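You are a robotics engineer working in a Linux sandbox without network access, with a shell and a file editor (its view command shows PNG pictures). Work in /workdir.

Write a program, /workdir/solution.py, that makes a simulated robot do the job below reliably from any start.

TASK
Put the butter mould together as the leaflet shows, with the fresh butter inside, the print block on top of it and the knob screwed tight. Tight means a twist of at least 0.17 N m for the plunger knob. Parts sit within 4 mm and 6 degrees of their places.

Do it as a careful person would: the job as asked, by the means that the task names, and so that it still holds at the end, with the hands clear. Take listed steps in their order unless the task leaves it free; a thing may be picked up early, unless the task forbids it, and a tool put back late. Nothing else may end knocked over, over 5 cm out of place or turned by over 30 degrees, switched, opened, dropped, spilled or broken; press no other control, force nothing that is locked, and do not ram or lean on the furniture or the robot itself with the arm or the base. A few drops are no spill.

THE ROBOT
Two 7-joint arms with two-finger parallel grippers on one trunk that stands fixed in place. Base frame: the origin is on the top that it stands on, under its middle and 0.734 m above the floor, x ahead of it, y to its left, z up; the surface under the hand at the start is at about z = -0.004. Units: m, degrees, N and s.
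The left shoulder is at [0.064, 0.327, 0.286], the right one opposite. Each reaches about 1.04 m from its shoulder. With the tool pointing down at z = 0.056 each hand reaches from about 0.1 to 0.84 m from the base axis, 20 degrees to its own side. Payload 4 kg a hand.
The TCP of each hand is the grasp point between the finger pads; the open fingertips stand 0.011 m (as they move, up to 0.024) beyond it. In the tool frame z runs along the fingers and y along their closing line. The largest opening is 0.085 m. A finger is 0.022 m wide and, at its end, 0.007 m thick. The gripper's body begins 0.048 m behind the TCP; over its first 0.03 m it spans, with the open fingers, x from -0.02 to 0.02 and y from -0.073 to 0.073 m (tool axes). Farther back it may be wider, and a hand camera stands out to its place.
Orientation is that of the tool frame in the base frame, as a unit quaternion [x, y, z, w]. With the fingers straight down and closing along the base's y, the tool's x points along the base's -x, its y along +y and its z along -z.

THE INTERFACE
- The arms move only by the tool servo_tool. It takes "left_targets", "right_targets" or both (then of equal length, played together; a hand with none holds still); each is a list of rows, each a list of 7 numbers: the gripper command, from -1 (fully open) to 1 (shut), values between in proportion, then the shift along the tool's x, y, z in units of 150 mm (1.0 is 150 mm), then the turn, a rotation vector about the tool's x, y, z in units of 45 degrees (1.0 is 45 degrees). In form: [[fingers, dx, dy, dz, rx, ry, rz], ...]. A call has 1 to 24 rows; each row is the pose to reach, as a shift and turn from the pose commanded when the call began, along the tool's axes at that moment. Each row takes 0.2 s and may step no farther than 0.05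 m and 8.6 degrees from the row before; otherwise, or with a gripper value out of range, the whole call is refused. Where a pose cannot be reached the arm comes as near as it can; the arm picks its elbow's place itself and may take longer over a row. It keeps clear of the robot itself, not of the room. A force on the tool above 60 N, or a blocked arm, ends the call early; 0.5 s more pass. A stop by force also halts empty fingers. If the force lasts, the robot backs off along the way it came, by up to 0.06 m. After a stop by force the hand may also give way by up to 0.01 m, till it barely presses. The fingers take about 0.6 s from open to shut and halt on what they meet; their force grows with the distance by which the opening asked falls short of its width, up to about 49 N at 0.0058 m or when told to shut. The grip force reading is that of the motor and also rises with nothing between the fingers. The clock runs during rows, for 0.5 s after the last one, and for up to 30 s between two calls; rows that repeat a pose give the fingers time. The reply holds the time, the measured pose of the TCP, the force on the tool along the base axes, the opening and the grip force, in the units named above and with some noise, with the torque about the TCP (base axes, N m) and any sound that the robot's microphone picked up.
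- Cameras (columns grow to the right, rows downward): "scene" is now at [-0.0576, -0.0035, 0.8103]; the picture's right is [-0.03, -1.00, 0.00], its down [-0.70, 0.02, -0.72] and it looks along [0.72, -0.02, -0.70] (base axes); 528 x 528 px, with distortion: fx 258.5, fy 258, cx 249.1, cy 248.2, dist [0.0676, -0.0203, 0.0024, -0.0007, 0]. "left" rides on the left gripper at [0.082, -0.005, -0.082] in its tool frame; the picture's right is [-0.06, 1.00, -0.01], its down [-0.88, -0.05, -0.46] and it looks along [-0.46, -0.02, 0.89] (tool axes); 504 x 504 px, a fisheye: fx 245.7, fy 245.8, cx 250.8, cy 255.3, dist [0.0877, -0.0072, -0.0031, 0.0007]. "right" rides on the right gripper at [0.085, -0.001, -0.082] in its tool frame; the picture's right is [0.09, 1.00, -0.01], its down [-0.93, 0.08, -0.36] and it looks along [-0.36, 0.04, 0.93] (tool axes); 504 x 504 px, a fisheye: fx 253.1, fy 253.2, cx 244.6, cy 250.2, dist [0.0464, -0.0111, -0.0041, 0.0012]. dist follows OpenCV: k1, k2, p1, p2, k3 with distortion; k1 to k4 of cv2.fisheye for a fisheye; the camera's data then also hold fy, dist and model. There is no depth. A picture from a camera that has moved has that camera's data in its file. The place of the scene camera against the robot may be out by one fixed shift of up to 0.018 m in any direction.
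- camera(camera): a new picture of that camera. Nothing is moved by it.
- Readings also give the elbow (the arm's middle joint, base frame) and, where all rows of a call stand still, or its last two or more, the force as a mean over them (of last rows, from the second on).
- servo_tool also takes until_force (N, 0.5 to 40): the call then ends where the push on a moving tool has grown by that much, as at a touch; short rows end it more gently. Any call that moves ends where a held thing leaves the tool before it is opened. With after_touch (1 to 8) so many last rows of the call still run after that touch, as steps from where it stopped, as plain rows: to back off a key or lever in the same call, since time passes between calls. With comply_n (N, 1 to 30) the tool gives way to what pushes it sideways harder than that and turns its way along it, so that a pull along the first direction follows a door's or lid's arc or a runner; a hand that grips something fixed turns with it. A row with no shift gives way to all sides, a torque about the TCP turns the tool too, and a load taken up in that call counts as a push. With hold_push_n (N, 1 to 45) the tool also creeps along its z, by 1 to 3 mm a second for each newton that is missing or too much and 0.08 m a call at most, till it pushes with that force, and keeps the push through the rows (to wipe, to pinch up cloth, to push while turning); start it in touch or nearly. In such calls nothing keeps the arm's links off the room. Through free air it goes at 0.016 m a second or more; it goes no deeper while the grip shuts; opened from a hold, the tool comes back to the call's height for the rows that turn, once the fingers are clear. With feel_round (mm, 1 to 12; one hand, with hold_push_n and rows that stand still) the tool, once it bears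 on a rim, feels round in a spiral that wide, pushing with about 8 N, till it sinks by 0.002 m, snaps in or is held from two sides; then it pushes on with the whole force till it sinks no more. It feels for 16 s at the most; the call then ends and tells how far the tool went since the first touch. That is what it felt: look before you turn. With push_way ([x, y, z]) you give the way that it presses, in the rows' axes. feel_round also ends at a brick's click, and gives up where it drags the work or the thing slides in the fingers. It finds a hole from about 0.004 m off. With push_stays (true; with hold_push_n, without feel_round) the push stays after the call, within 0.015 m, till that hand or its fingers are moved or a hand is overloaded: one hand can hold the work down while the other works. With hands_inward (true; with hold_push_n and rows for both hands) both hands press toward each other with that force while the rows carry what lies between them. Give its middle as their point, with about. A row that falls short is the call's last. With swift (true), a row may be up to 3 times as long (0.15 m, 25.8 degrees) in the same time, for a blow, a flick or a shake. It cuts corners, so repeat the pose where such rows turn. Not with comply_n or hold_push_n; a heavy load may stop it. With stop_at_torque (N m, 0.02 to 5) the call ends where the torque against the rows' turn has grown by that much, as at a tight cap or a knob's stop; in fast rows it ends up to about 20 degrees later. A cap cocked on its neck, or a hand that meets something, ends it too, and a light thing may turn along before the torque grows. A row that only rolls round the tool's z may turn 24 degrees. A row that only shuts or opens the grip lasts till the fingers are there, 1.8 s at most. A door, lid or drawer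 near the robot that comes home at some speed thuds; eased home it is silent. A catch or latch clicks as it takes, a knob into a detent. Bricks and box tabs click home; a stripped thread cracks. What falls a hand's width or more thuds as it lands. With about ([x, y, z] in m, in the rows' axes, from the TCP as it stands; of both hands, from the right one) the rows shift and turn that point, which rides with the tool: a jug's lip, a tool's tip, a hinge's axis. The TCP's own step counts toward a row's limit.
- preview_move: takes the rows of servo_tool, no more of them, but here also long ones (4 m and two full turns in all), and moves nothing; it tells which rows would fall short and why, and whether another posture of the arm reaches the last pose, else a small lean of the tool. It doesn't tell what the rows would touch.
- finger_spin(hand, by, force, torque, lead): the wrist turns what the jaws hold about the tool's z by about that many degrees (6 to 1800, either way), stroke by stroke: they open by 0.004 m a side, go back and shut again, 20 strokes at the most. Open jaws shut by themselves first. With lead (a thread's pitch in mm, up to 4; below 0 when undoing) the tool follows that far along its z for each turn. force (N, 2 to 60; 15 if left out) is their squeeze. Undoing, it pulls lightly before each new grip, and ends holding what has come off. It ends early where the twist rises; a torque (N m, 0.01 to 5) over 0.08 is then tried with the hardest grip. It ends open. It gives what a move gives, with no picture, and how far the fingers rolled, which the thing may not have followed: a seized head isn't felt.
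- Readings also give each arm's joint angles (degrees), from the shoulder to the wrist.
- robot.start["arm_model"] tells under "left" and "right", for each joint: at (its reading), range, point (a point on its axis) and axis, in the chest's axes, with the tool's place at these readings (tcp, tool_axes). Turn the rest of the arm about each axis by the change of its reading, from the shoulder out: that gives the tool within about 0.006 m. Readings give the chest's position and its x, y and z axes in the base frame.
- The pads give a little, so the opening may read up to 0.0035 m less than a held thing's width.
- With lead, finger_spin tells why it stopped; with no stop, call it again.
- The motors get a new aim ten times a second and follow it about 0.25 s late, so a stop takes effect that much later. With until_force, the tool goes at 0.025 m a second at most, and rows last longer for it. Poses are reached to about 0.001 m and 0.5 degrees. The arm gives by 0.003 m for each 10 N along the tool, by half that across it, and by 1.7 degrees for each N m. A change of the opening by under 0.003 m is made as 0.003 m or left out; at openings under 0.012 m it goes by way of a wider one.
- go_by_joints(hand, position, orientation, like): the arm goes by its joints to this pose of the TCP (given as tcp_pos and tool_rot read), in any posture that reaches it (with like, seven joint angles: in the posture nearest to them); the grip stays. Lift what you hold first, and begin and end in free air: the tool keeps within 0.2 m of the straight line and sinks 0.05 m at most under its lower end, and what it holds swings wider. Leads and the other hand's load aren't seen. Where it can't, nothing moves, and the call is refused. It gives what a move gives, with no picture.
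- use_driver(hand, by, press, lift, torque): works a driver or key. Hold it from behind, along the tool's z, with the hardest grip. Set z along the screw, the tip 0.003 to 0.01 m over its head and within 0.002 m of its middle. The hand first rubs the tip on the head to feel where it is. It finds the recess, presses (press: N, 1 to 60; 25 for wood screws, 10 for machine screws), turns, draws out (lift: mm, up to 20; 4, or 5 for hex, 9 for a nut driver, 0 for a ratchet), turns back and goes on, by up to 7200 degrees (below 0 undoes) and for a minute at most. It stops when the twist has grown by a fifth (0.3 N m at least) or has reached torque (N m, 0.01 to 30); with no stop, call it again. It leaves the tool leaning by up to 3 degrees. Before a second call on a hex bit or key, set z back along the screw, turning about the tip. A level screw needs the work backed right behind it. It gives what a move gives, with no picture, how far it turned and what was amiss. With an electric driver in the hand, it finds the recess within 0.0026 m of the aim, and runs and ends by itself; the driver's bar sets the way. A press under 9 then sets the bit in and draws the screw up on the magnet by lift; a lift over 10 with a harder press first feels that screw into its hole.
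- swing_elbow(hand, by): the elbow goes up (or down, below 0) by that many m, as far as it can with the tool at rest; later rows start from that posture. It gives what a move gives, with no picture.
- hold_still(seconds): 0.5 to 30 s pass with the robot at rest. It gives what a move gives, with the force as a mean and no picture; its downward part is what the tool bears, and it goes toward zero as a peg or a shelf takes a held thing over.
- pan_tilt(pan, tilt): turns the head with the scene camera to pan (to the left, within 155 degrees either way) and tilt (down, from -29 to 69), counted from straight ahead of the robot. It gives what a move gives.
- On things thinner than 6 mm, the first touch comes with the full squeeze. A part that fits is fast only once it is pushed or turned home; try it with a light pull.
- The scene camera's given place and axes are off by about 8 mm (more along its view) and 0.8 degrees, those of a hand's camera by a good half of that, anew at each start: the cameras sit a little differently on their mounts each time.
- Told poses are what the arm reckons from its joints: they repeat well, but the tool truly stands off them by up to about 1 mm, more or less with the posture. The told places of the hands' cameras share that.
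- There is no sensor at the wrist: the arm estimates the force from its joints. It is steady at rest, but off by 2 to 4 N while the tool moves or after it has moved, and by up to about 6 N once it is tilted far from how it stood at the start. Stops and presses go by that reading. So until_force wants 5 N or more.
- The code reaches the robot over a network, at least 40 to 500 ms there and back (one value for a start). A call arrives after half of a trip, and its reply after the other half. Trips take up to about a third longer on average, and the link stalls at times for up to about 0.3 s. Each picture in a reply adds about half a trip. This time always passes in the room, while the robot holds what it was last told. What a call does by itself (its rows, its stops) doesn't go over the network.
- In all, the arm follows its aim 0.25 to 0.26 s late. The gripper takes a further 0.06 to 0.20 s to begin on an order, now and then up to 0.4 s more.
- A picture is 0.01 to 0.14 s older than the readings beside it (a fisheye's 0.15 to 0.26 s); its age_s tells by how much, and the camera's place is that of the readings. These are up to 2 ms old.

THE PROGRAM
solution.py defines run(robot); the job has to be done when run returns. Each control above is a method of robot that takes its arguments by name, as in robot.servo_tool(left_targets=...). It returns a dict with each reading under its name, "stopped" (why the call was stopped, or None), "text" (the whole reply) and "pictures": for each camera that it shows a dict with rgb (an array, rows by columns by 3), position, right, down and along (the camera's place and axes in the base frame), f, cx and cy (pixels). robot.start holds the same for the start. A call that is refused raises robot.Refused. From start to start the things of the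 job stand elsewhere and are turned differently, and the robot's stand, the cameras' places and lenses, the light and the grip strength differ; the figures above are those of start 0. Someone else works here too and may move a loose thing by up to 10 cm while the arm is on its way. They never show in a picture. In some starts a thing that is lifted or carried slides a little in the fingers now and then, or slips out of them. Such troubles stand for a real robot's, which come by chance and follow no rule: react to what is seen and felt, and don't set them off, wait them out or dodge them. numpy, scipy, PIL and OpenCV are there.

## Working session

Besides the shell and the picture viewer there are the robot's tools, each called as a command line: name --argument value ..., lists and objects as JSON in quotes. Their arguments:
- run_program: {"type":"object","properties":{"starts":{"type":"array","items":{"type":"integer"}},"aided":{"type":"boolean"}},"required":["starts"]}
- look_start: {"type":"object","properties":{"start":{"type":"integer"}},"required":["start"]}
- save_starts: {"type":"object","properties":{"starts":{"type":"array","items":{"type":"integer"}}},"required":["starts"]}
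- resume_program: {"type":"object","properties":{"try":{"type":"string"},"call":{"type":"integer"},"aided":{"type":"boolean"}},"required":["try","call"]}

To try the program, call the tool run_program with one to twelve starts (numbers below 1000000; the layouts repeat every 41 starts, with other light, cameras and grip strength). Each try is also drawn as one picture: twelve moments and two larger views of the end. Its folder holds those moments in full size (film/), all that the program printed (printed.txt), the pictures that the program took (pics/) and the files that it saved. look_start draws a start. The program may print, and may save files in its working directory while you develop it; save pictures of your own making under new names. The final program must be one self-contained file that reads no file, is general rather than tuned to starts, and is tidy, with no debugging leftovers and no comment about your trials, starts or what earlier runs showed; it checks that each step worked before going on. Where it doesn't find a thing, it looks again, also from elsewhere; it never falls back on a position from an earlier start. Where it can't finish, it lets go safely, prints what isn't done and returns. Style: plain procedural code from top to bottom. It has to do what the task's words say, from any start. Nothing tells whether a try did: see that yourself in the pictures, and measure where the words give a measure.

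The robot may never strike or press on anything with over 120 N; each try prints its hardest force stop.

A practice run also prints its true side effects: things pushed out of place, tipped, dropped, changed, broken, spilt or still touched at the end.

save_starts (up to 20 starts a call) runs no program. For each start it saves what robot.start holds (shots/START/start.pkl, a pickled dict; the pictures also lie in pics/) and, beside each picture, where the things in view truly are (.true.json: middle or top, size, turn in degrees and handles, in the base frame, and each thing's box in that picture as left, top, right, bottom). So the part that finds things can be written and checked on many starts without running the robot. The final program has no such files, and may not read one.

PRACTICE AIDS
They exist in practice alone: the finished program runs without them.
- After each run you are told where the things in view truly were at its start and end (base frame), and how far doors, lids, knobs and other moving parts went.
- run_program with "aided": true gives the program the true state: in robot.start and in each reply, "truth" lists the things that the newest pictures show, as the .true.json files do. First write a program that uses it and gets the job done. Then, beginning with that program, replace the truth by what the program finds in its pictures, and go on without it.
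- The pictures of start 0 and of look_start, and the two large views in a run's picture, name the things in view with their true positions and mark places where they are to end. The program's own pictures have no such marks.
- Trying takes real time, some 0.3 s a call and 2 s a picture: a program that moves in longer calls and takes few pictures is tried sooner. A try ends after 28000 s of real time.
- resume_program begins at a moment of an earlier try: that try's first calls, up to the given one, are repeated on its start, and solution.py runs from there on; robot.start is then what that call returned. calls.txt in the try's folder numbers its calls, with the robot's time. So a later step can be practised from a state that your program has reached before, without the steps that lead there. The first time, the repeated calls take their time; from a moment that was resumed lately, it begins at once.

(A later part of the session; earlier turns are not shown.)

```bash
cd /workdir && ls . src dev runs && wc -l src/*.py && cat src/a_head.py
```

```text
.:
dev
pics
runs
shots
solution.py
src
start0
view

dev:
build.py
cal.pkl
common.py
dims.py
e1.py
e2.py
e3.py
ed.py
explib.py
geo.py
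kin0.py
lay.py
leaf.py
mont.py
off.py
show.py
t.py
t1.py
t2.py
t3.py
t4.py
t5.py
t6.py
t7.py
tab.py
tab.txt
wrap.py

runs:
003_start0
004_start0
005_start0
005_start4
006_start17
006_start19
006_start2
006_start27
006_start29
006_start3
006_start34
006_start38
006_start7
006_start9
007_start0
007_start2
007_start5
008_start0
008_start12
008_start2
008_start5
009_start5
010_start0
010_start12
010_start2
010_start5

src:
a_head.py
b_vision.py
c_find.py
d_motion.py
e_survey.py
f_job.py
  216 src/a_head.py
  257 src/b_vision.py
  117 src/c_find.py
  209 src/d_motion.py
  133 src/e_survey.py
  377 src/f_job.py
 1309 total
"""Puts the butter mould together: sides, ends, yokes, butter, print block, knob.

Every part is found and measured by fitting its edges to the hand cameras' pictures.
Poses are 4 x 4 matrices in the base frame; lengths are in metres, shapes in millimetres.
"""
from functools import lru_cache
from itertools import product
from types import SimpleNamespace

import cv2
import numpy as np
from numpy.linalg import inv, norm
from scipy.spatial.transform import Rotation

HANDS = ("right", "left")
OTHER = {"right": "left", "left": "right"}
X, Y, Z = np.eye(3)

job = SimpleNamespace()


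# ---------------------------------------------------------------- poses

def shift(x=0.0, y=0.0, z=0.0):
    pose = np.eye(4)
    pose[:3, 3] = x, y, z
    return pose


def twist(step):
    """The pose for a shift and a rotation vector."""
    pose = shift(*step[:3])
    pose[:3, :3] = cv2.Rodrigues(np.array(step[3:6], float))[0]
    return pose


def turn(axis, degrees):
    return twist([0, 0, 0, *(np.radians(degrees) * axis)])


def about(point, motion):
    """The same motion, made about a point instead of the origin."""
    return shift(*point) @ motion @ shift(*-point)


def moved(pose, points):
    return np.asarray(points) @ pose[:3, :3].T + pose[:3, 3]


def rotation_vector(pose):
    return Rotation.from_matrix(pose[:3, :3]).as_rotvec()


def angle_between(a, b):
    return np.degrees(norm(rotation_vector(inv(a) @ b)))


def heading(vector):
    return np.degrees(np.arctan2(vector[1], vector[0]))


def lean(vector):
    """Degrees between a unit vector and straight up."""
    return np.degrees(np.arccos(np.clip(vector[2], -1, 1)))


# ---------------------------------------------------------------- shapes
# A part's origin is under its middle as it stands; x is its length and y its thickness.

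def mirrored(axis, *boxes):
    twins = [list(box) for box in boxes]
    for twin in twins:
        twin[2 * axis:2 * axis + 2] = -twin[2 * axis + 1], -twin[2 * axis]
    return [*boxes, *twins]


def lathed(*rings):
    angles = np.linspace(0, 2 * np.pi, 32, endpoint=False)
    return np.array([(r * np.cos(a), r * np.sin(a), z) for r, z in rings for a in angles])


def rounded_block(half, radius):
    ways = np.array([way for way in product((0, 0.5, 1), repeat=3) if max(way) == 1])
    corner = np.subtract(half, radius) + radius * ways / norm(ways, axis=1)[:, None]
    return np.vstack([corner * signs for signs in product((-1, 1), repeat=3)]) + half[2] * Z


SHARP = {
    "board": [[-435, 435, -170, 170, -12, 0]],
    "leaflet": [[-210, 210, 0, 3, 0, 297]],
    "base": [[-110, 110, -65, 65, 0, 18], [-90.8, 90.8, -27, 27, 18, 30],
             *mirrored(1, [-90.8, 90.8, 39, 65, 18, 30]), *mirrored(0, [90.8, 110, -65, 65, 18, 30])],
    "side": [[-49.8, 49.8, -5.5, 5.5, 1.8, 66],
             *mirrored(0, [49.8, 60.3, -5.5, 5.5, 1.8, 12], [49.8, 60.3, -5.5, 1.5, 12, 66],
                       [60.3, 67.3, -5.5, 5.5, 1.8, 66], [67.3, 82.7, -5.5, 5.5, 1.8, 58],
                       [82.7, 90, -5.5, 5.5, 1.8, 66])],
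    "end": [[-31, 31, -4.5, 4.5, 2.1, 54]],
    "yoke": [[-39.4, 39.4, -7, 7, 15, 30], *mirrored(0, [39.4, 52.8, -7, 7, 1.6, 30])],
    "print block": [[-49.4, 49.4, -26.5, 26.5, 2.2, 28]],
}
ROUND = {
    "butter": [rounded_block((48, 25.5, 20), 3.5)],
    "knob": [lathed((17, 20.3), (17, 31.8), (14, 34.7), (6, 36.8)), lathed((11, 0), (11, 24))],
}
UNSEEN = {
    "board": mirrored(0, [218, 318, 87, 113, 0, 12], [186, 211, -23, 13, 0, 12]),
    "leaflet": [[-210, 210, 3, 60, 0, 290]],
    "print block": [[-3.5, 3.5, -3.5, 3.5, 28, 40]],
    "butter": [[-46.3, 46.3, -23.8, 23.8, 1.7, 38.3]],
    "knob": [[-11.8, 11.8, -11.8, 11.8, 20.5, 32], [-15.5, 15.5, -6, 6, 20.5, 32],
             [-6, 6, -15.5, 15.5, 20.5, 32], [-7.5, 7.5, -7.5, 7.5, 0.2, 35]],
}


def scaled(kind, millimetres):
    return np.array(millimetres, float) * (0.001 if kind == "leaflet" else 0.001 * job.scale)


def solid(kind):
    """Boxes (box, axis, low or high) that fill a part."""
    return scaled(kind, SHARP.get(kind, []) + UNSEEN.get(kind, [])).reshape(-1, 3, 2)


@lru_cache(None)
def nominal_corners(kind):
    if kind in ROUND:
        return np.vstack(ROUND[kind])
    return np.array([corner for box in SHARP[kind] for corner in product(*np.reshape(box, (3, 2)))])


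def size(kind):
    return scaled(kind, nominal_corners(kind).max(0) * (2, 2, 1))


def middle(part):
    return moved(part.pose, size(part.kind)[2] / 2 * Z)


def new_part(kind, pose=None):
    return SimpleNamespace(kind=kind, pose=pose, seat=None)


def gap_to_boxes(points, boxes):
    """Each point's distance from the nearest box; below 0 inside one."""
    beyond = np.maximum(boxes[:, :, 0] - points[:, None], points[:, None] - boxes[:, :, 1])
    return (norm(np.maximum(beyond, 0), axis=2) + np.minimum(beyond.max(2), 0)).min(1)


@lru_cache(None)
def sharp_edges(kind):
    """Short strokes along a part's outer edges, in millimetres.

    A stroke is four points: its two ends, and a point just beside it on each face that meets there.
    """
    boxes = np.reshape(SHARP[kind], (-1, 3, 2)).astype(float)
    spacing = 24 if kind in ("board", "leaflet") else 6
    strokes = []
    for box, axis in product(boxes, range(3)):
        across = [a for a in range(3) if a != axis]
        count = max(1, round(np.ptp(box[axis]) / spacing))
        marks = np.linspace(*box[axis], 4 * count + 1)[1::2].reshape(-1, 2)
        for place, ends in product(product(*box[across]), marks):
            stroke = np.zeros((4, 3))
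            stroke[:, across], stroke[:, axis] = place, (*ends, ends.mean(), ends.mean())
            stroke[[2, 3], across] += 0.02 * np.sign(box[across].mean(1) - place)
            around = np.repeat(stroke[:2], 4, axis=0)
            around[:, across] += list(product((-0.1, 0.1), repeat=2)) * 2
            if (gap_to_boxes(around, boxes) < 0).sum() == 2:
                strokes.append(stroke)
    return np.array(strokes)


def outline(cloud, eye):
    """Strokes along the outline of a convex cloud of points, as seen from eye."""
    rays = cloud - eye
    ahead = rays.mean(0) / norm(rays.mean(0))
    flat = rays @ np.linalg.svd(ahead[None])[2][1:].T / (rays @ ahead)[:, None]
    rim = cloud[cv2.convexHull((1000 * flat).astype(np.float32), returnPoints=False)[:, 0]]
    rim = np.vstack([rim, rim[:1]])
    way = np.r_[0, np.cumsum(norm(np.diff(rim, axis=0), axis=1))]
    marks = np.arange(0.001, way[-1] - 0.001, 0.004)[:, None] + (-0.001, 0.001)
    ends = np.stack([np.interp(marks, way, rim[:, axis]) for axis in range(3)], -1)
    beside = 0.999 * ends.mean(1, keepdims=True) + 0.001 * cloud.mean(0)
    return np.hstack([ends, beside, beside])


def finger_reach(opening):
    """How far the fingertips stand beyond the TCP; they swing forward as they close."""
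    return np.sqrt(0.05715 ** 2 - (opening / 2 - 0.0049) ** 2) - 0.0325


def hand_boxes(opening):
    """The fingers, the gripper, the wrist and the camera in the tool frame."""
    tip, half = finger_reach(opening), opening / 2
    fingers = mirrored(1, [-0.011, 0.011, half, half + 0.0075, tip - 0.02, tip],
                       [-0.011, 0.011, half, half + 0.014, tip - 0.038, tip - 0.02],
                       [-0.019, 0.019, half, half + 0.032, tip - 0.062, tip - 0.038])
    wide = 0.06 + 0.3 * half
    return np.reshape(fingers + [[-0.02, 0.02, -wide, wide, -0.1, tip - 0.06],
                                 [-0.045, 0.045, -0.045, 0.045, -0.33, -0.075],
                                 [0.04, 0.11, -0.025, 0.025, -0.14, -0.092]], (-1, 3, 2))


def hidden(points, eye, pose, boxes):
    """Which points the boxes, placed at pose, hide from eye."""
    back = inv(pose)
    starts = moved(back, points)
    rays = moved(back, eye) - starts + 1e-12
    enter, leave = np.zeros((len(boxes), len(points))), np.ones((len(boxes), len(points)))
    for axis in range(3):
        low = (boxes[:, axis, :1] + 5e-5 - starts[:, axis]) / rays[:, axis]
        high = (boxes[:, axis, 1:] - 5e-5 - starts[:, axis]) / rays[:, axis]
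        enter, leave = np.maximum(enter, np.minimum(low, high)), np.minimum(leave, np.maximum(low, high))
    return ((enter < leave) & (leave < 1)).any(0)
```

```bash
cd /workdir && cat src/b_vision.py src/c_find.py
```

```text
# ---------------------------------------------------------------- pictures

# Ranges of brightness, redness and yellowness against the black board, as logarithms.
PALE_WOOD = (-0.2, 1.5), (0.0, 0.32), (0.16, 0.6)
TINTS = {
    "board": ((-0.6, 0.2), (-0.25, 0.12), (-0.3, 0.12)),
    "leaflet": ((0.3, 2.0), (-0.2, 0.2), (-0.2, 0.2)),
    "base": ((-1.0, 1.0), (0.15, 0.55), (0.2, 0.9)),
    "side": PALE_WOOD, "end": PALE_WOOD, "print block": PALE_WOOD,
    "yoke": ((-1.2, 0.6), (0.28, 0.9), (0.1, 0.85)),
    "butter": ((0.1, 1.5), (-0.05, 0.18), (0.24, 1.4)),
    "knob": ((-0.5, 1.3), (-1.3, -0.16), (0.05, 0.6)),
}


def make_view(name, picture, hands):
    """A picture with its lens, its told pose and the hands (pose, opening) that may be in the way."""
    told = shift(*picture["position"])
    axes = np.column_stack([picture["right"], picture["down"], picture["along"]])
    told[:3, :3] = Rotation.from_matrix(axes).as_matrix()
    return SimpleNamespace(name=name, lens=picture, told=told, slip=np.eye(4), hands=hands, black=None,
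                           image=np.asarray(picture["rgb"], np.float32))


def camera_pose(view):
    return view.told @ job.mount[view.name] @ view.slip


def project(view, points):
    x, y, z = np.moveaxis(moved(inv(camera_pose(view)), points), -1, 0)
    lens, k = view.lens, view.lens["dist"]
    if lens["model"] == "fisheye":
        radius = np.hypot(x, y) + 1e-12
        angle = np.minimum(np.arctan2(radius, z), 1.6)
        a2 = angle * angle
        stretch = angle * (1 + a2 * (k[0] + a2 * (k[1] + a2 * (k[2] + a2 * k[3])))) / radius
        u, v = x * stretch, y * stretch
    else:
        z = np.maximum(z, np.hypot(x, y) / 1.7 + 1e-9)
        x, y = x / z, y / z
        r2 = x * x + y * y
        stretch = 1 + r2 * (k[0] + r2 * (k[1] + r2 * k[4]))
        u = x * stretch + 2 * k[2] * x * y + k[3] * (r2 + 2 * x * x)
        v = y * stretch + 2 * k[3] * x * y + k[2] * (r2 + 2 * y * y)
    return np.stack([lens["f"] * u + lens["cx"], lens["fy"] * v + lens["cy"]], -1)


def in_picture(view, pixels):
    half = np.array(view.image.shape[1::-1]) / 2
    x, y = np.abs(pixels[..., 0] - half[0]), np.abs(pixels[..., 1] - half[1])
    rim = 1.1 * half[0] if view.lens["model"] == "fisheye" else np.inf
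    return (x < half[0] - 6) & (y < half[1] - 6) & (np.hypot(x, y) < rim)


def sample(image, pixels, method=cv2.INTER_LINEAR):
    if not len(pixels):
        return np.zeros(pixels.shape[:-1] + image.shape[2:])
    grid = pixels.reshape(len(pixels), -1, 2).astype(np.float32)
    values = cv2.remap(image, grid, None, method, borderMode=cv2.BORDER_REPLICATE)
    return values.reshape(pixels.shape[:-1] + image.shape[2:])


def in_sight(view, points, parts=()):
    """Which points are in the picture and hidden neither by a hand nor by one of the parts."""
    eye = camera_pose(view)[:3, 3]
    seen = in_picture(view, project(view, points))
    screens = [(pose, hand_boxes(opening) + (-0.002, 0.002)) for pose, opening in view.hands]
    for pose, boxes in screens + [(part.pose, solid(part.kind)) for part in parts]:
        seen[seen] = ~hidden(points[seen], eye, pose, boxes)
    return seen


def others(part):
    """All parts whose place is known, but for this one."""
    return [other for other in job.parts if other is not part and other.pose is not None]


def level_grid(centre, half, cell):
    """Points (row, column, xyz) on the x-y plane of the pose centre."""
    x, y = np.meshgrid(*(np.arange(-round(h / cell), round(h / cell) + 1) * cell for h in half))
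    return moved(centre, np.dstack([x, y, 0 * x]))


def black_level(view):
    """The board's colour in this view; before the board is found, that of the dark grey pixels."""
    if view.black is not None:
        return view.black
    if job.board.pose is not None:
        points = level_grid(job.board.pose, (0.38, 0.14), 0.02).reshape(-1, 3)
        points = points[in_sight(view, points, others(None))]
        if len(points) > 20:
            view.black = np.median(sample(view.image, project(view, points)), axis=0)
            return view.black
    pixels = view.image[::4, ::4].reshape(-1, 3)
    dark = (pixels.max(1) < 120) & (pixels.min(1) > 35) & (np.ptp(pixels, axis=1) < 22)
    return np.percentile(np.vstack([pixels[dark], (70, 70, 70)]), 60, axis=0)


def likeness(view, kind, colours):
    """From 0 to 1: how well these colours suit that kind of part."""
    red, green, blue = np.moveaxis(np.log((colours + 10) / (black_level(view) + 10)), -1, 0)
    result = 1.0
    for value, (low, high), slack in zip((green, red - green, green - blue), TINTS[kind], (0.2, 0.08, 0.08)):
        result = result * np.clip(1 + np.minimum(value - low, high - value) / slack, 0, 1)
    return result


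def visible_edges(view, part):
    if part.kind in SHARP:
        strokes = moved(part.pose, scaled(part.kind, sharp_edges(part.kind)))
    else:
        eye = camera_pose(view)[:3, 3]
        strokes = np.vstack([outline(moved(part.pose, scaled(part.kind, cloud)), eye) for cloud in ROUND[part.kind]])
    ends = project(view, strokes)
    strokes = strokes[norm(ends[:, 1] - ends[:, 0], axis=1) > 0.7]
    return strokes[in_sight(view, strokes.mean(1), [part] + others(part))]


def find_edges(view, kind, strokes, reach):
    """Searches across each stroke for an edge that has the part's colour where its faces are.

    Gives the strokes' normals in the picture, the way to the edges, their contrast and their colour's likeness.
    Ways count in pixels, but from close up in steps of about 0.8 mm.
    """
    pixels = project(view, strokes)
    ray = camera_pose(view)[:3, 3] - strokes.mean((0, 1))
    zoom = max(1, 0.2 / norm(ray))
    along = pixels[:, 1] - pixels[:, 0]
    normal = zoom * along[:, ::-1] * (-1, 1) / norm(along, axis=1)[:, None]
    steps = np.arange(-reach - 1.5, reach + 1.51, 0.5)
    line = pixels[:, :1] + along[:, None] * np.linspace(-0.2, 1.2, 5)[:, None]
    profile = sample(view.image, line[:, :, None] + normal[:, None, None] * steps[:, None], cv2.INTER_CUBIC).mean(1)
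    slope = norm(profile[:, 3:-1] - profile[:, 1:-3], axis=2) / (profile.mean((1, 2))[:, None] + 40)
    before, here, after = slope[:, :-2], slope[:, 1:-1], slope[:, 2:]
    peaks = here * (here >= before) * (here >= after)
    colour = likeness(view, kind, np.maximum(profile, 0))
    if lean(ray / norm(ray)) > 45:  # seen from low down, a top may glare as white as paper
        colour = np.maximum(colour, 0.8 * likeness(view, "leaflet", np.maximum(profile, 0)))
    ahead = ((pixels[:, 2:] - project(view, strokes[:, :2].mean(1))[:, None]) * normal[:, None]).sum(2) > 0
    faces = np.where(ahead[..., None], colour[:, None, 6:], colour[:, None, :-6])
    merit = peaks * (faces.min(1) + 0.1) * np.exp(-(steps[3:-3] / reach) ** 2)
    best = np.arange(len(strokes)), merit.argmax(1)
    between = 0.25 * (before - after)[best] / np.minimum((before - 2 * here + after)[best], -1e-9)
    miss = steps[3:-3][best[1]] + np.clip(between, -0.25, 0.25)
    return normal / zoom ** 2, miss, peaks[best], faces.mean(1)[best]


# ---------------------------------------------------------------- fitting shapes to pictures

def spread(millimetres, degrees, axes=np.eye(4)):
    """The weight of a belief that a pose is right to within so much along and about the given axes."""
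    sigma = np.r_[np.ones(3) * millimetres / 1000, np.radians(np.ones(3) * degrees)]
    frame = np.kron(np.eye(2), axes[:3, :3])
    return frame @ np.diag(sigma ** -2) @ frame.T


def edge_equations(view, part, reach):
    """How the edges' misses change with the part's pose, the camera's pose and the scale; the misses; weights."""
    strokes = visible_edges(view, part)
    if len(strokes) < 3:
        return None
    normal, miss, contrast, colour = find_edges(view, part.kind, strokes, reach)
    points, camera = strokes.mean(1), camera_pose(view)
    nudged = project(view, points[:, None] + 1e-5 * np.eye(3)) - project(view, points)[:, None]
    pull = (nudged * normal[:, None]).sum(2) / 1e-5
    by_part = np.hstack([pull, np.cross(points - middle(part), pull)])
    by_camera = -np.hstack([pull @ camera[:3, :3], np.cross(points - camera[:3, 3], pull) @ camera[:3, :3]])
    by_scale = (pull * (points - part.pose[:3, 3])).sum(1)[:, None]
    weight = np.clip(contrast / 0.25 - 0.15, 0, 1) ** 2 * (4 * colour ** 2 + 0.2)
    return np.hstack([by_part, by_camera, by_camera, by_scale]), miss, weight


def fit(views, parts, beliefs, reaches=(5, 4, 3, 2, 2), calibrate=False):
    """Moves the parts until their edges lie on those in the views.

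    Each view may slip a little against its told pose. With calibrate, the cameras' mounts
    and the common scale of the parts are fitted as well.
    """
    loose = 1 if calibrate else 1e-4
    blocks = [*beliefs, *(spread(12, 0.8) if view.name == "scene" else spread(0.6, 0.1) for view in views),
              *(spread(4 * loose, 0.5 * loose) for _ in job.mount)]
    prior = np.zeros((6 * len(blocks) + 1,) * 2)
    slots = np.arange(6 * len(blocks)).reshape(-1, 6)
    for slot, block in zip(slots, blocks):
        prior[np.ix_(slot, slot)] = block
    prior[-1, -1] = (0.04 * loose) ** -2
    view_slots = slots[len(parts):len(parts) + len(views)]
    mount_slots = dict(zip(job.mount, slots[-len(job.mount):]))
    gone = np.zeros(len(prior))
    for view, slot in zip(views, view_slots):
        gone[slot] = *view.slip[:3, 3], *rotation_vector(view.slip)
    for reach in reaches:
        equations = []
        for (view, view_slot), (part, part_slot) in product(zip(views, view_slots), zip(parts, slots)):
            found = edge_equations(view, part, reach)
            if found:
                equations.append((np.r_[part_slot, view_slot, mount_slots[view.name], len(prior) - 1], *found))
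        step = np.zeros(len(prior))
        for softness in (reach / 2, reach / 4, reach / 5):
            matrix, wanted = prior.copy(), -prior @ gone
            for slot, slopes, miss, weight in equations:
                weight = weight / (1 + ((miss - slopes @ step[slot]) / softness) ** 2)
                matrix[np.ix_(slot, slot)] += slopes.T @ (slopes * weight[:, None])
                wanted[slot] += slopes.T @ (miss * weight)
            step = np.linalg.solve(matrix, wanted)
        gone += step
        for part, slot in zip(parts, slots):
            part.pose = about(middle(part), twist(step[slot])) @ part.pose
        for view, slot in zip(views, view_slots):
            view.slip = view.slip @ twist(step[slot])
        if calibrate:
            job.mount = {name: job.mount[name] @ twist(step[slot]) for name, slot in mount_slots.items()}
            job.scale *= 1 + step[-1]


def copies(views):
    """Views to try a guess on, so that a wrong guess leaves the originals as they are."""
    return [SimpleNamespace(**vars(view)) for view in views]


def match(views, part):
    """The share of a part's visible edges that the views bear out. None if it is out of sight."""
    hits = []
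    for view in views:
        strokes = visible_edges(view, part)
        if len(strokes):
            _, miss, contrast, colour = find_edges(view, part.kind, strokes, 2)
            hits.extend(colour * np.clip(contrast / 0.06 - 0.5, 0, 1) * np.exp(-(miss / 0.9) ** 4))
    return np.mean(hits) if len(hits) >= 12 else None


def grain(image):
    """Edge strength (0 to 1) and direction (the doubled angle of the gradient) at each pixel, as two channels."""
    gx, gy = cv2.Sobel(image, -1, 1, 0) / 8, cv2.Sobel(image, -1, 0, 1) / 8
    xx, xy, yy, light = (cv2.transform(term, np.ones((1, 3))) for term in (gx * gx, gx * gy, gy * gy, image))
    level = xx + yy + (0.03 * light + 3) ** 2
    return np.dstack([(xx - yy) / level, 2 * xy / level])


def best_pose(views, part, poses):
    """Of many poses near the part's own, the one whose edges agree best with the views."""
    motions = np.array(poses) @ inv(part.pose)
    scores = np.zeros(len(poses))
    for view in views:
        strokes = visible_edges(view, part)[:, :2]
        if len(strokes):
            points = np.einsum("pij,sej->psei", motions[:, :3, :3], strokes) + motions[:, None, None, :3, 3]
            ends = project(view, points)
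            along, pixels = ends[:, :, 1] - ends[:, :, 0], ends.mean(2)
            angle = 2 * np.arctan2(along[..., 1], along[..., 0])
            blur = 1.5 * max(1, 0.2 / norm(camera_pose(view)[:3, 3] - strokes.mean((0, 1))))
            edges = sample(cv2.GaussianBlur(grain(view.image), (0, 0), blur), pixels) * blur
            agree = -edges[..., 0] * np.cos(angle) - edges[..., 1] * np.sin(angle)
            scores += (agree * in_picture(view, pixels)).sum(1)
    return poses[scores.argmax()]


# ---------------------------------------------------------------- finding things

FLIPS = [np.eye(4), turn(Z, 180), turn(X, 180), turn(Y, 180)]
RESTS = [np.eye(4), turn(X, 90), turn(Y, 90)]


def plan_view(views, kind, centre, half, cell):
    """What the views show on a level plane, averaged: edges (two channels) and likeness to that kind."""
    points = level_grid(centre, half, cell)
    coarse = cv2.resize(points, None, fx=0.25, fy=0.25)
    total, count = 0.0, 0.2
    for view in views:
        seen = in_sight(view, coarse.reshape(-1, 3), others(None)).reshape(coarse.shape[:2]).astype(np.float32)
        seen = cv2.resize(seen, points.shape[1::-1]) > 0.99
        image = sample(view.image, project(view, points))
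        total = total + np.dstack([grain(image), likeness(view, kind, image)]) * seen[..., None]
        count = count + seen[..., None]
    return (total / count).astype(np.float32)


def find_rectangles(views, kind, sides, centre, half, cell, most):
    """The likeliest poses of a rectangle of that kind's colour on the plane of centre, best first."""
    plan = plan_view(views, kind, centre, half, cell)
    length, width = np.asarray(sides) / cell
    long_run, short_run = (int(side * 0.45) * 2 + 1 for side in (length, width))
    found = []
    for yaw in np.arange(0, 180, np.clip(130 / max(length, width), 1.5, 6)):
        c, s = np.cos(np.radians(yaw)), np.sin(np.radians(yaw))
        spin, old_middle = np.array([[c, s], [-s, c]]), (np.array(plan.shape[1::-1]) - 1) / 2
        new_middle = np.ceil(np.abs(spin) @ old_middle).astype(int) + 4
        turned = cv2.warpAffine(plan, np.c_[spin, new_middle - spin @ old_middle], tuple(2 * new_middle + 1))
        across = cv2.GaussianBlur(turned[..., 0] * float(c * c - s * s) + turned[..., 1] * float(2 * c * s), (3, 3), 0.6)
        flanks, tips = cv2.blur(-across, (long_run, 1)), cv2.blur(across, (1, short_run))
        edges = np.array([np.roll(flanks, way * round(width / 2), 0) for way in (-1, 1)]
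                         + [np.roll(tips, way * round(length / 2), 1) for way in (-1, 1)])
        score = cv2.blur(turned[..., 2], (long_run, short_run)) ** 2 * (edges.mean(0) + edges.min(0) + 0.1)
        for _ in range(most):
            _, top, _, spot = cv2.minMaxLoc(score)
            found.append((top, centre @ turn(Z, yaw) @ shift(*(spot - new_middle) * cell)))
            cv2.circle(score, spot, round(0.025 / cell), -1, -1)
    poses = []
    for top, pose in sorted(found, key=lambda entry: -entry[0]):
        if top > 0.015 and all(norm(pose[:3, 3] - kept[:3, 3]) > 0.015 for kept in poses):
            poses.append(pose)
    return poses[:most]


def flipped(part, flip):
    return part.pose @ about(size(part.kind)[2] / 2 * Z, flip)


def try_pose(views, kind, pose, belief):
    """Fits a guess; gives how well it matches then, and the fitted part."""
    views, guess = copies(views), new_part(kind, pose)
    fit(views, [guess], [belief], (6, 4, 3, 2))
    return match(views, guess) or 0.0, guess


def overlaps(guess):
    """Whether a guess stands where another part is known to be."""
    centres = moved(guess.pose, solid(guess.kind).mean(2))
    return any((gap_to_boxes(moved(inv(part.pose), centres), solid(part.kind)) < 0).mean() > 0.3
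               for part in others(None))


def face_grooves(views, side):
    """Turns a side's pose end for end if the views show its grooves on the other face."""
    def evidence(pose):
        guess, total = new_part("side", pose), 0.0
        for view in views:
            strokes = visible_edges(view, guess)
            local = moved(inv(pose), strokes.mean(1)) / scaled("side", 1)
            upright = np.abs((strokes[:, 1] - strokes[:, 0]) @ pose[:3, 2]) > 1e-4
            strokes = strokes[(np.abs(np.abs(local[:, 0]) - 55) < 5.1) & (upright | (np.abs(local[:, 1]) < 5))]
            if len(strokes):
                total += np.clip(find_edges(view, "side", strokes, 1.5)[2] - 0.04, 0, 0.25).sum()
        return total

    poses, side.pose = [side.pose, flipped(side, FLIPS[1])], None
    side.pose = max(poses, key=evidence)


def candidates(views, kind, centre, half, rest):
    """Guesses (match, part) for a part that rests that way up on the plane of centre."""
    extent = np.abs(rest[:3, :3]) @ size(kind)
    lying = rest is not RESTS[0]
    ways = FLIPS[:1]
    if kind == "side" or lying and kind in ("yoke", "print block"):
        ways = FLIPS[:2]
    elif lying and kind == "knob":
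        ways = [turn(Z, yaw) for yaw in range(0, 360, 45)]
    guesses = []
    for top in find_rectangles(views, kind, extent[:2], centre @ shift(z=extent[2] - 0.001), half, 0.002, 4):
        near = sorted(views, key=lambda view: norm(view.told[:2, 3] - top[:2, 3]))[:8]
        for way in ways:
            pose = top @ shift(z=0.001 - extent[2] / 2) @ way @ rest @ shift(z=-size(kind)[2] / 2)
            guesses.append(try_pose(near, kind, pose, spread(4, 4)))
    return [(score, guess) for score, guess in guesses if not overlaps(guess)]


def find_board(views):
    """Places the board roughly, its x toward the left hand and its y toward the robot."""
    poses = find_rectangles(views, "board", size("board")[:2], shift(0.45, 0, 0.007), (0.65, 0.7), 0.008, 1)
    job.board.pose = poses[0] if poses else None


def find_leaflet(views):
    """Places the leaflet, which leans back from the board's near edge."""
    def standing(along, away, yaw):
        return job.board.pose @ shift(along, size("board")[1] / 2 + away, -0.008) @ turn(Z, yaw) @ turn(X, -29)

    job.leaflet.pose = standing(0, 0.05, 0)
    ranges = np.arange(-0.14, 0.141, 0.007), np.arange(0.015, 0.11, 0.005), np.arange(-16, 17, 2)
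    job.leaflet.pose = best_pose(views, job.leaflet, [standing(*place) for place in product(*ranges)])
    fit(copies(views), [job.leaflet], [spread((5, 5, 1), 1)])
```

```bash
cd /workdir && cat src/d_motion.py src/e_survey.py
```

```text
# ---------------------------------------------------------------- the arms

SHOULDER = {"left": np.array([0.06, 0.329, 0.2858]), "right": np.array([0.06, -0.329, 0.2858])}
JOINT_SIGNS = {"left": (-1, 1, 1, 1, 1, 1, 1), "right": (1, 1, -1, 1, -1, 1, -1)}
JOINT_LIMITS = (165, 120, 165, 141, 165, 113, 166)
UPPER_ARM, FOREARM, WRIST = 0.4208, 0.3143, 0.3095
WIDE_OPEN = 0.085
CARRY_HEIGHT, HIGH = 0.19, 0.38
PARKED = {"left": shift(0.42, 0.48, HIGH) @ turn(Z, 203) @ turn(Y, 180),
          "right": shift(0.42, -0.44, HIGH) @ turn(Z, 163) @ turn(Y, 180)}
EDGE_POINTS = np.array([way for way in product(np.linspace(0, 1, 9), repeat=3) if sum(0 < s < 1 for s in way) < 2])


def joint_angles(hand, pose, roll):
    """The elbow-up joint angles for a pose, with the upper arm rolled by so many degrees. None if out of range."""
    wrist = moved(pose, -WRIST * Z) - SHOULDER[hand]
    cosine = (wrist @ wrist - UPPER_ARM ** 2 - FOREARM ** 2) / (2 * UPPER_ARM * FOREARM)
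    if abs(cosine) > 0.93:
        return None
    bend, roll, radius = np.arccos(cosine), np.radians(roll), norm(wrist[:2])
    ahead, aside = FOREARM * np.sin(bend) * np.array([np.cos(roll), np.sin(roll)])
    if abs(aside) > 0.9 * radius:
        return None
    swing = np.arctan2(wrist[1], wrist[0]) - np.arcsin(aside / radius)
    pitch = np.arctan2(np.sqrt(radius ** 2 - aside ** 2), wrist[2]) - np.arctan2(ahead, UPPER_ARM + FOREARM * cosine)
    forearm = Rotation.from_euler("ZYZ", [swing, pitch, roll]) * Rotation.from_euler("y", bend)
    rest = forearm.as_matrix().T @ pose[:3, :3] * (-1, -1, 1)
    angles = np.degrees([swing, pitch, roll, bend, np.arctan2(rest[1, 2], rest[0, 2]),
                         np.arccos(np.clip(rest[2, 2], -1, 1)), np.arctan2(rest[2, 1], -rest[2, 0])])
    return angles * JOINT_SIGNS[hand] if (np.abs(angles) < JOINT_LIMITS).all() else None


def posture(hand, *poses):
    """Joint angles for the first pose from which the arm reaches the others too. None if there are none."""
    for roll in (0, 18, -18, 36, -36):
        found = [joint_angles(hand, pose, roll) for pose in poses]
        if all(angles is not None for angles in found) and np.ptp(found, axis=0).max() < 90:
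            return found[0]
    return None


def within_reach(hand, pose):
    """The pose itself, or else the nearest one that the arm can take."""
    outward = (moved(pose, -WRIST * Z) - SHOULDER[hand]) * (1, 1, 0)
    to_ease = outward * (0.45 / norm(outward) - 1)
    for share, yaw in product(np.linspace(0, 1, 21), (0, 15, -15)):
        near = shift(*share * to_ease) @ about(pose[:3, 3], turn(Z, yaw)) @ pose
        if posture(hand, near) is not None:
            return near
    raise RuntimeError(f"the {hand} hand can't get near {np.round(pose[:3, 3], 2)}")


def at_height(pose, z):
    return shift(z=z - pose[2, 3]) @ pose


def above(hand, pose, z=CARRY_HEIGHT):
    """The pose at the carrying height, drawn toward the shoulder if the arm would be stretched too far."""
    raised = at_height(pose, z)
    wrist = moved(raised, -WRIST * Z) - SHOULDER[hand]
    farthest = np.sqrt(0.715 ** 2 - wrist[2] ** 2)
    return shift(*wrist[:2] * min(0, farthest / norm(wrist[:2]) - 1)) @ raised


def backed(pose, distance):
    """The tool's pose drawn upward along the faces of its pads."""
    way = Z - pose[2, 1] * pose[:3, 1]
    return shift(*distance * way / norm(way)) @ pose


def gap_between(pose, boxes, other_pose, other_boxes):
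    """The least gap between two sets of boxes, judged by points along their edges."""
    def gap(pose, boxes, solids):
        points = boxes[:, None, :, 0] + EDGE_POINTS * np.ptp(boxes, axis=2)[:, None]
        return gap_to_boxes(moved(pose, points.reshape(-1, 3)), solids).min()

    relative = inv(other_pose) @ pose
    return min(gap(relative, boxes, other_boxes), gap(inv(relative), other_boxes, boxes))


def is_clear(pose, boxes, obstacles, margin):
    nearest_first = sorted(obstacles, key=lambda part: norm((part.pose - pose)[:, 3]))
    return all(gap_between(pose, boxes, part.pose, solid(part.kind)) > margin for part in nearest_first)


def tool(hand):
    pose = shift(*job.reply[f"{hand}_tcp_pos"])
    pose[:3, :3] = Rotation.from_quat(job.reply[f"{hand}_tool_rot"]).as_matrix()
    return pose


def opening(hand):
    return job.reply[f"{hand}_gripper_width"]


def call(control, **arguments):
    """Works a control of the robot; a held part goes with its hand. True unless the call was stopped."""
    held = job.held
    in_hand = inv(tool(held.hand)) @ held.part.pose if held else None
    try:
        job.reply = getattr(job.robot, control)(**arguments)
    except job.robot.Refused as refusal:
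        job.aimed = {hand: tool(hand) for hand in HANDS}
        raise RuntimeError(f"{control} was refused: {refusal}") from refusal
    for hand in HANDS:
        if job.reply["stopped"] or control == "finger_spin" or norm((tool(hand) - job.aimed[hand])[:, 3]) > 0.006:
            job.aimed[hand] = tool(hand)
    if held:
        held.part.pose = tool(held.hand) @ in_hand
        if ("left the tool" in str(job.reply["stopped"]) or opening(held.hand) < held.width - 0.006
                or job.reply[f"{held.hand}_finger_force"] < 0.8):
            job.held, job.doubted = None, [held.part]
            raise RuntimeError(f"the {held.part.kind} slipped out of the fingers")
    return not job.reply["stopped"]


def move(hand, goal, step=0.03, **options):
    """Moves a hand straight to a pose, at a speed of one step a row. True unless something stopped it."""
    way, job.aimed[hand] = inv(job.aimed[hand]) @ goal, goal
    degrees = np.degrees(rotation_vector(way))
    count = int(np.clip(np.ceil(max(norm(way[:3, 3]) / step, norm(degrees) / 5)), 1, 24))
    fingers = np.clip(1 - 2 * job.asked[hand] / WIDE_OPEN, -1, 1)
    rows = [np.r_[fingers, share * way[:3, 3] / 0.15, share * degrees / 45].tolist()
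            for share in np.arange(1, count + 1) / count]
    return call("servo_tool", **{f"{hand}_targets": rows}, **options)


def set_fingers(hand, width):
    job.asked[hand] = width
    move(hand, job.aimed[hand])


def rise(hand, z=CARRY_HEIGHT):
    if tool(hand)[2, 3] < z - 0.002:
        move(hand, above(hand, job.aimed[hand], z), 0.02)


def travel(hand, goal, *later):
    """Goes to a pose in free air, over the leaflet if that is near the way, ready for the later poses."""
    stops = [(goal, *later)]
    line = np.linspace(tool(hand)[:3, 3], goal[:3, 3], 20)
    if job.leaflet.pose is None or gap_to_boxes(moved(inv(job.leaflet.pose), line), solid("leaflet")).min() < 0.1:
        stops[:0] = [(within_reach(hand, at_height(pose, HIGH)),) for pose in (tool(hand), goal)
                     if pose[2, 3] < HIGH - 0.03]
    for poses in stops:
        pose, angles = poses[0], posture(hand, *poses)
        if angles is None:
            raise RuntimeError(f"the {hand} hand can't reach {np.round(pose[:3, 3], 2)}")
        job.aimed[hand] = pose
        if not call("go_by_joints", hand=hand, position=pose[:3, 3].tolist(), like=angles.tolist(),
                    orientation=Rotation.from_matrix(pose[:3, :3]).as_quat().tolist()):
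            raise RuntimeError(f"the {hand} arm stopped: {job.reply['stopped']}")


def park(hand):
    if norm(tool(hand)[:3, 3] - PARKED[hand][:3, 3]) > 0.01:
        rise(hand)
        travel(hand, PARKED[hand])


def look(*cameras):
    """New views from these cameras, taken with the robot at rest."""
    call("hold_still", seconds=0.5)
    hands = [(tool(hand), opening(hand)) for hand in HANDS]
    return [make_view(camera, job.robot.camera(camera=camera)["pictures"][camera], hands) for camera in cameras]


def viewpoint(centre, x, y, z, yaw, tilt=0):
    """The tool's pose with its camera at x, y, z from centre, facing toward yaw and tipped up by tilt."""
    return centre @ shift(x, y, z) @ turn(Z, yaw) @ turn(Y, 180 - tilt) @ shift(-0.08, 0, 0.08)


def skeleton(hand, pose):
    """Points along the middle of the forearm and the hand."""
    swing, pitch = np.radians(posture(hand, within_reach(hand, pose)) * JOINT_SIGNS[hand])[:2]
    elbow = SHOULDER[hand] + Rotation.from_euler("ZY", [swing, pitch]).apply(UPPER_ARM * Z)
    wrist = moved(pose, -WRIST * Z)
    return np.vstack([np.linspace(elbow, wrist, 8), np.linspace(wrist, pose[:3, 3], 8)])


def watch(hand, point, route):
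    """Brings the idle hand's camera to bear on a point, clear of the poses on the other hand's route."""
    ends = [skeleton(OTHER[hand], pose) for pose in (tool(OTHER[hand]), *route)]
    swept = np.vstack([np.linspace(a, b, 10).reshape(-1, 3) for a, b in zip(ends, ends[1:])])
    for distance, bearing in product((0.34, 0.39, 0.44), (60, 45, 75, 90, 30, 105)):
        centre = shift(*point[:2]) @ turn(Z, bearing * np.sign(SHOULDER[hand][1]))
        pose = viewpoint(centre, distance, 0, 0.28, 180, 32)
        if (posture(hand, pose) is not None and is_clear(pose, hand_boxes(WIDE_OPEN), [job.leaflet], 0.05)
                and norm(swept[:, None] - skeleton(hand, pose), axis=2).min() > 0.21):
            if norm((tool(hand) - pose)[:, 3]) > 0.02:
                rise(hand)
                travel(hand, pose)
            return
    park(hand)


def look_from(hand, poses):
    """Views from the hand's camera at these poses, visited in the order that turns the wrist least."""
    park(OTHER[hand])
    rise(hand)
    poses = sorted((within_reach(hand, pose) for pose in poses), key=lambda pose: posture(hand, pose)[6])
    first, last = (abs(posture(hand, poses[end])[6] - job.reply[f"{hand}_joint angles"][6]) for end in (0, -1))
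    views = []
    for pose in poses if first < last else poses[::-1]:
        travel(hand, pose)
        views += look(hand)
    return views


# ---------------------------------------------------------------- learning where everything is

FOUND = 0.55
RESTING = spread((4, 4, 0.05), (0.05, 0.05, 4))


def missing():
    return [part for part in job.loose if part.pose is None]


def settle(part):
    """A part that nearly stands on the board does stand on it."""
    level = job.base.pose[2, 3]
    if lean(part.pose[:3, 2]) < 3.5 and abs(part.pose[2, 3] - level) < 0.003:
        part.pose = shift(*moved(part.pose, 0.7 * size(part.kind)[2] * Z)[:2], level) @ turn(Z, heading(part.pose[:, 0]))


def identify(views, centre, half, rests=RESTS[:1]):
    """Seeks the parts whose place is unknown, on the board and then on the table beside it."""
    for rest, drop in product(rests, (0, scaled("board", 12))):
        for kinds in (("side", "end", "print block", "butter"), ("yoke", "knob")):
            guesses = [guess for kind in kinds if kind in [part.kind for part in missing()]
                       for guess in candidates(views, kind, centre @ shift(z=-drop), half, rest)]
            dbg("identify", drop, [(g.kind, round(s, 2), mm(middle(g))) for s, g in guesses if s > 0.35])  #DBG
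            for score, guess in sorted(guesses, key=lambda entry: -entry[0]):
                wanted = [part for part in missing() if part.kind == guess.kind]
                if wanted and score > FOUND and not overlaps(guess):
                    wanted[0].pose = guess.pose
                    settle(wanted[0])
                    if guess.kind == "side":
                        face_grooves(views, wanted[0])


def board_views(hand):
    way = 1 if hand == "left" else -1
    return look_from(hand, [viewpoint(job.board.pose, way * x, y, 0.315, yaw)
                            for x, (y, yaw) in product((0.1, 0.33), ((0.12, -90), (-0.14, 90)))])


def base_views(hand):
    way = 1 if hand == "left" else -1
    places = ((0, 0.02, 0.225, -90, -15), (way * 0.13, 0, 0.21, 90 + way * 90, 20),
              (0, -0.13, 0.21, 90, 20), (-way * 0.06, 0, 0.225, 90 - way * 90, 0))
    return look_from(hand, [viewpoint(job.base.pose, *place) for place in places])


def survey():
    """Finds the board, the base and the parts, and with them the parts' scale and how the cameras sit."""
    hands = [(tool(hand), opening(hand)) for hand in HANDS]
    views = [make_view(name, picture, hands) for name, picture in job.reply["pictures"].items()]
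    for hand in HANDS:
        rise(hand, HIGH)
    for hand in HANDS:
        park(hand)
    for pan, tilt in ((0, 58), (25, 50), (-25, 50)):
        call("pan_tilt", pan=pan, tilt=tilt)
        views += look(*job.mount)
        find_board(views)
        if job.board.pose is not None:
            break
    else:
        raise RuntimeError("the work board is not to be seen")
    find_leaflet(views)
    dbg("board", mm(job.board.pose[:3, 3]), heading(job.board.pose[:, 0]), "leaflet", mm(job.leaflet.pose[:3, 3]), heading(job.leaflet.pose[:, 0]))  #DBG

    views = board_views("right") + board_views("left")
    tops = find_rectangles(views, "base", size("base")[:2], job.board.pose @ shift(z=0.03), (0.3, 0.22), 0.004, 1)
    if not tops:
        raise RuntimeError("the mould's base is not to be seen")
    job.base.pose = tops[0] @ shift(z=-0.03) @ FLIPS[int(tops[0][:, 0] @ job.board.pose[:, 0] < 0)]
    find_leaflet(views)
    close = base_views("left") + base_views("right")
    fit(views + close, [job.base], [spread(10, (0.3, 0.3, 3))], (12, 12, 8, 6, 4, 3), calibrate=True)
    dbg("base", mm(job.base.pose[:3, 3]), heading(job.base.pose[:, 0]), match(views + close, job.base), job.scale)  #DBG
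    if match(views + close, job.base) < FOUND:
        raise RuntimeError("the mould's base doesn't look as it should")

    job.board.pose = at_height(job.board.pose, job.base.pose[2, 3])
    ranges = np.arange(-0.05, 0.051, 0.004), np.arange(-0.04, 0.041, 0.004), np.arange(-4, 4.1, 0.5)
    job.board.pose = best_pose(views, job.board, [job.board.pose @ shift(x, y) @ turn(Z, yaw)
                                                  for x, y, yaw in product(*ranges)])
    fit(copies(views), [job.board], [spread((4, 4, 0.001), (0.001, 0.001, 1))])
    find_leaflet(views)
    dbg("board", mm(job.board.pose[:3, 3]), heading(job.board.pose[:, 0]), "leaflet", mm(job.leaflet.pose[:3, 3]), heading(job.leaflet.pose[:, 0]))  #DBG
    identify(views, job.board.pose, (0.5, 0.27))
    found = [part for part in [job.base, *job.loose] if part.pose is not None]
    fit(views + close, found, [spread(3, 3)] * len(found), (4, 3, 2, 2), calibrate=True)
    for part in found:
        settle(part)
    dbg("survey scale", job.scale, [(p.kind, mm(middle(p)), round(heading(p.pose[:, 0]), 1), round(match(views, p), 2)) for p in found])  #DBG


def track(views, part, belief, least, guesses=()):
    """Measures a part anew near where it was. False, and nothing changed, if it matches by less than least."""
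    before = part.pose
    starts = [(0.06, before, (2, 2, 2)), (0, before, (10, 8, 6, 4, 3, 2))]
    if guesses:
        starts.append((0, best_pose(views, part, guesses), (3, 2, 2, 2)))
    results = []
    for trust, start, reaches in starts:
        part.pose, tried = start, copies(views)
        fit(tried, [part], [belief], reaches)
        score = match(tried, part) or 0.0
        results.append((score + trust, score, part.pose))
    _, score, pose = max(results, key=lambda result: result[0])
    dbg("track", part.kind, " | ".join("%s%.2f %s" % ("*" if r[2] is pose else "", r[1], delta(before, r[2]) if r[2] is pose else "") for r in results))  #DBG
    part.pose = pose if score >= least else before
    return score >= least


def views_around(hand, centre, yaws):
    outward = heading(centre[:3, 3] - SHOULDER[hand])
    return look_from(hand, [viewpoint(centre @ turn(Z, outward + yaw), -0.12, 0, 0.29, 0) for yaw in yaws])


def seek(part):
    """Finds a part whose place is in doubt: first from around that place, then from all over the board."""
    views = []
    if part.pose is not None:
        centre = at_height(shift(*middle(part)), job.board.pose[2, 3])
        hand = min(HANDS, key=lambda hand: norm(tool(hand)[:2, 3] - centre[:2, 3]))
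        views = views_around(hand, centre, (45, 135, 225, 315))
        if track(views, part, spread(4, 4), 0.6):
            settle(part)
            return
        part.pose = None
        identify(views, centre, (0.24, 0.24), RESTS)
    if part.pose is None:
        identify(views + board_views("right") + board_views("left"), job.board.pose, (0.58, 0.36), RESTS)
    if part.pose is None:
        raise RuntimeError(f"a {part.kind} is not to be found")
```

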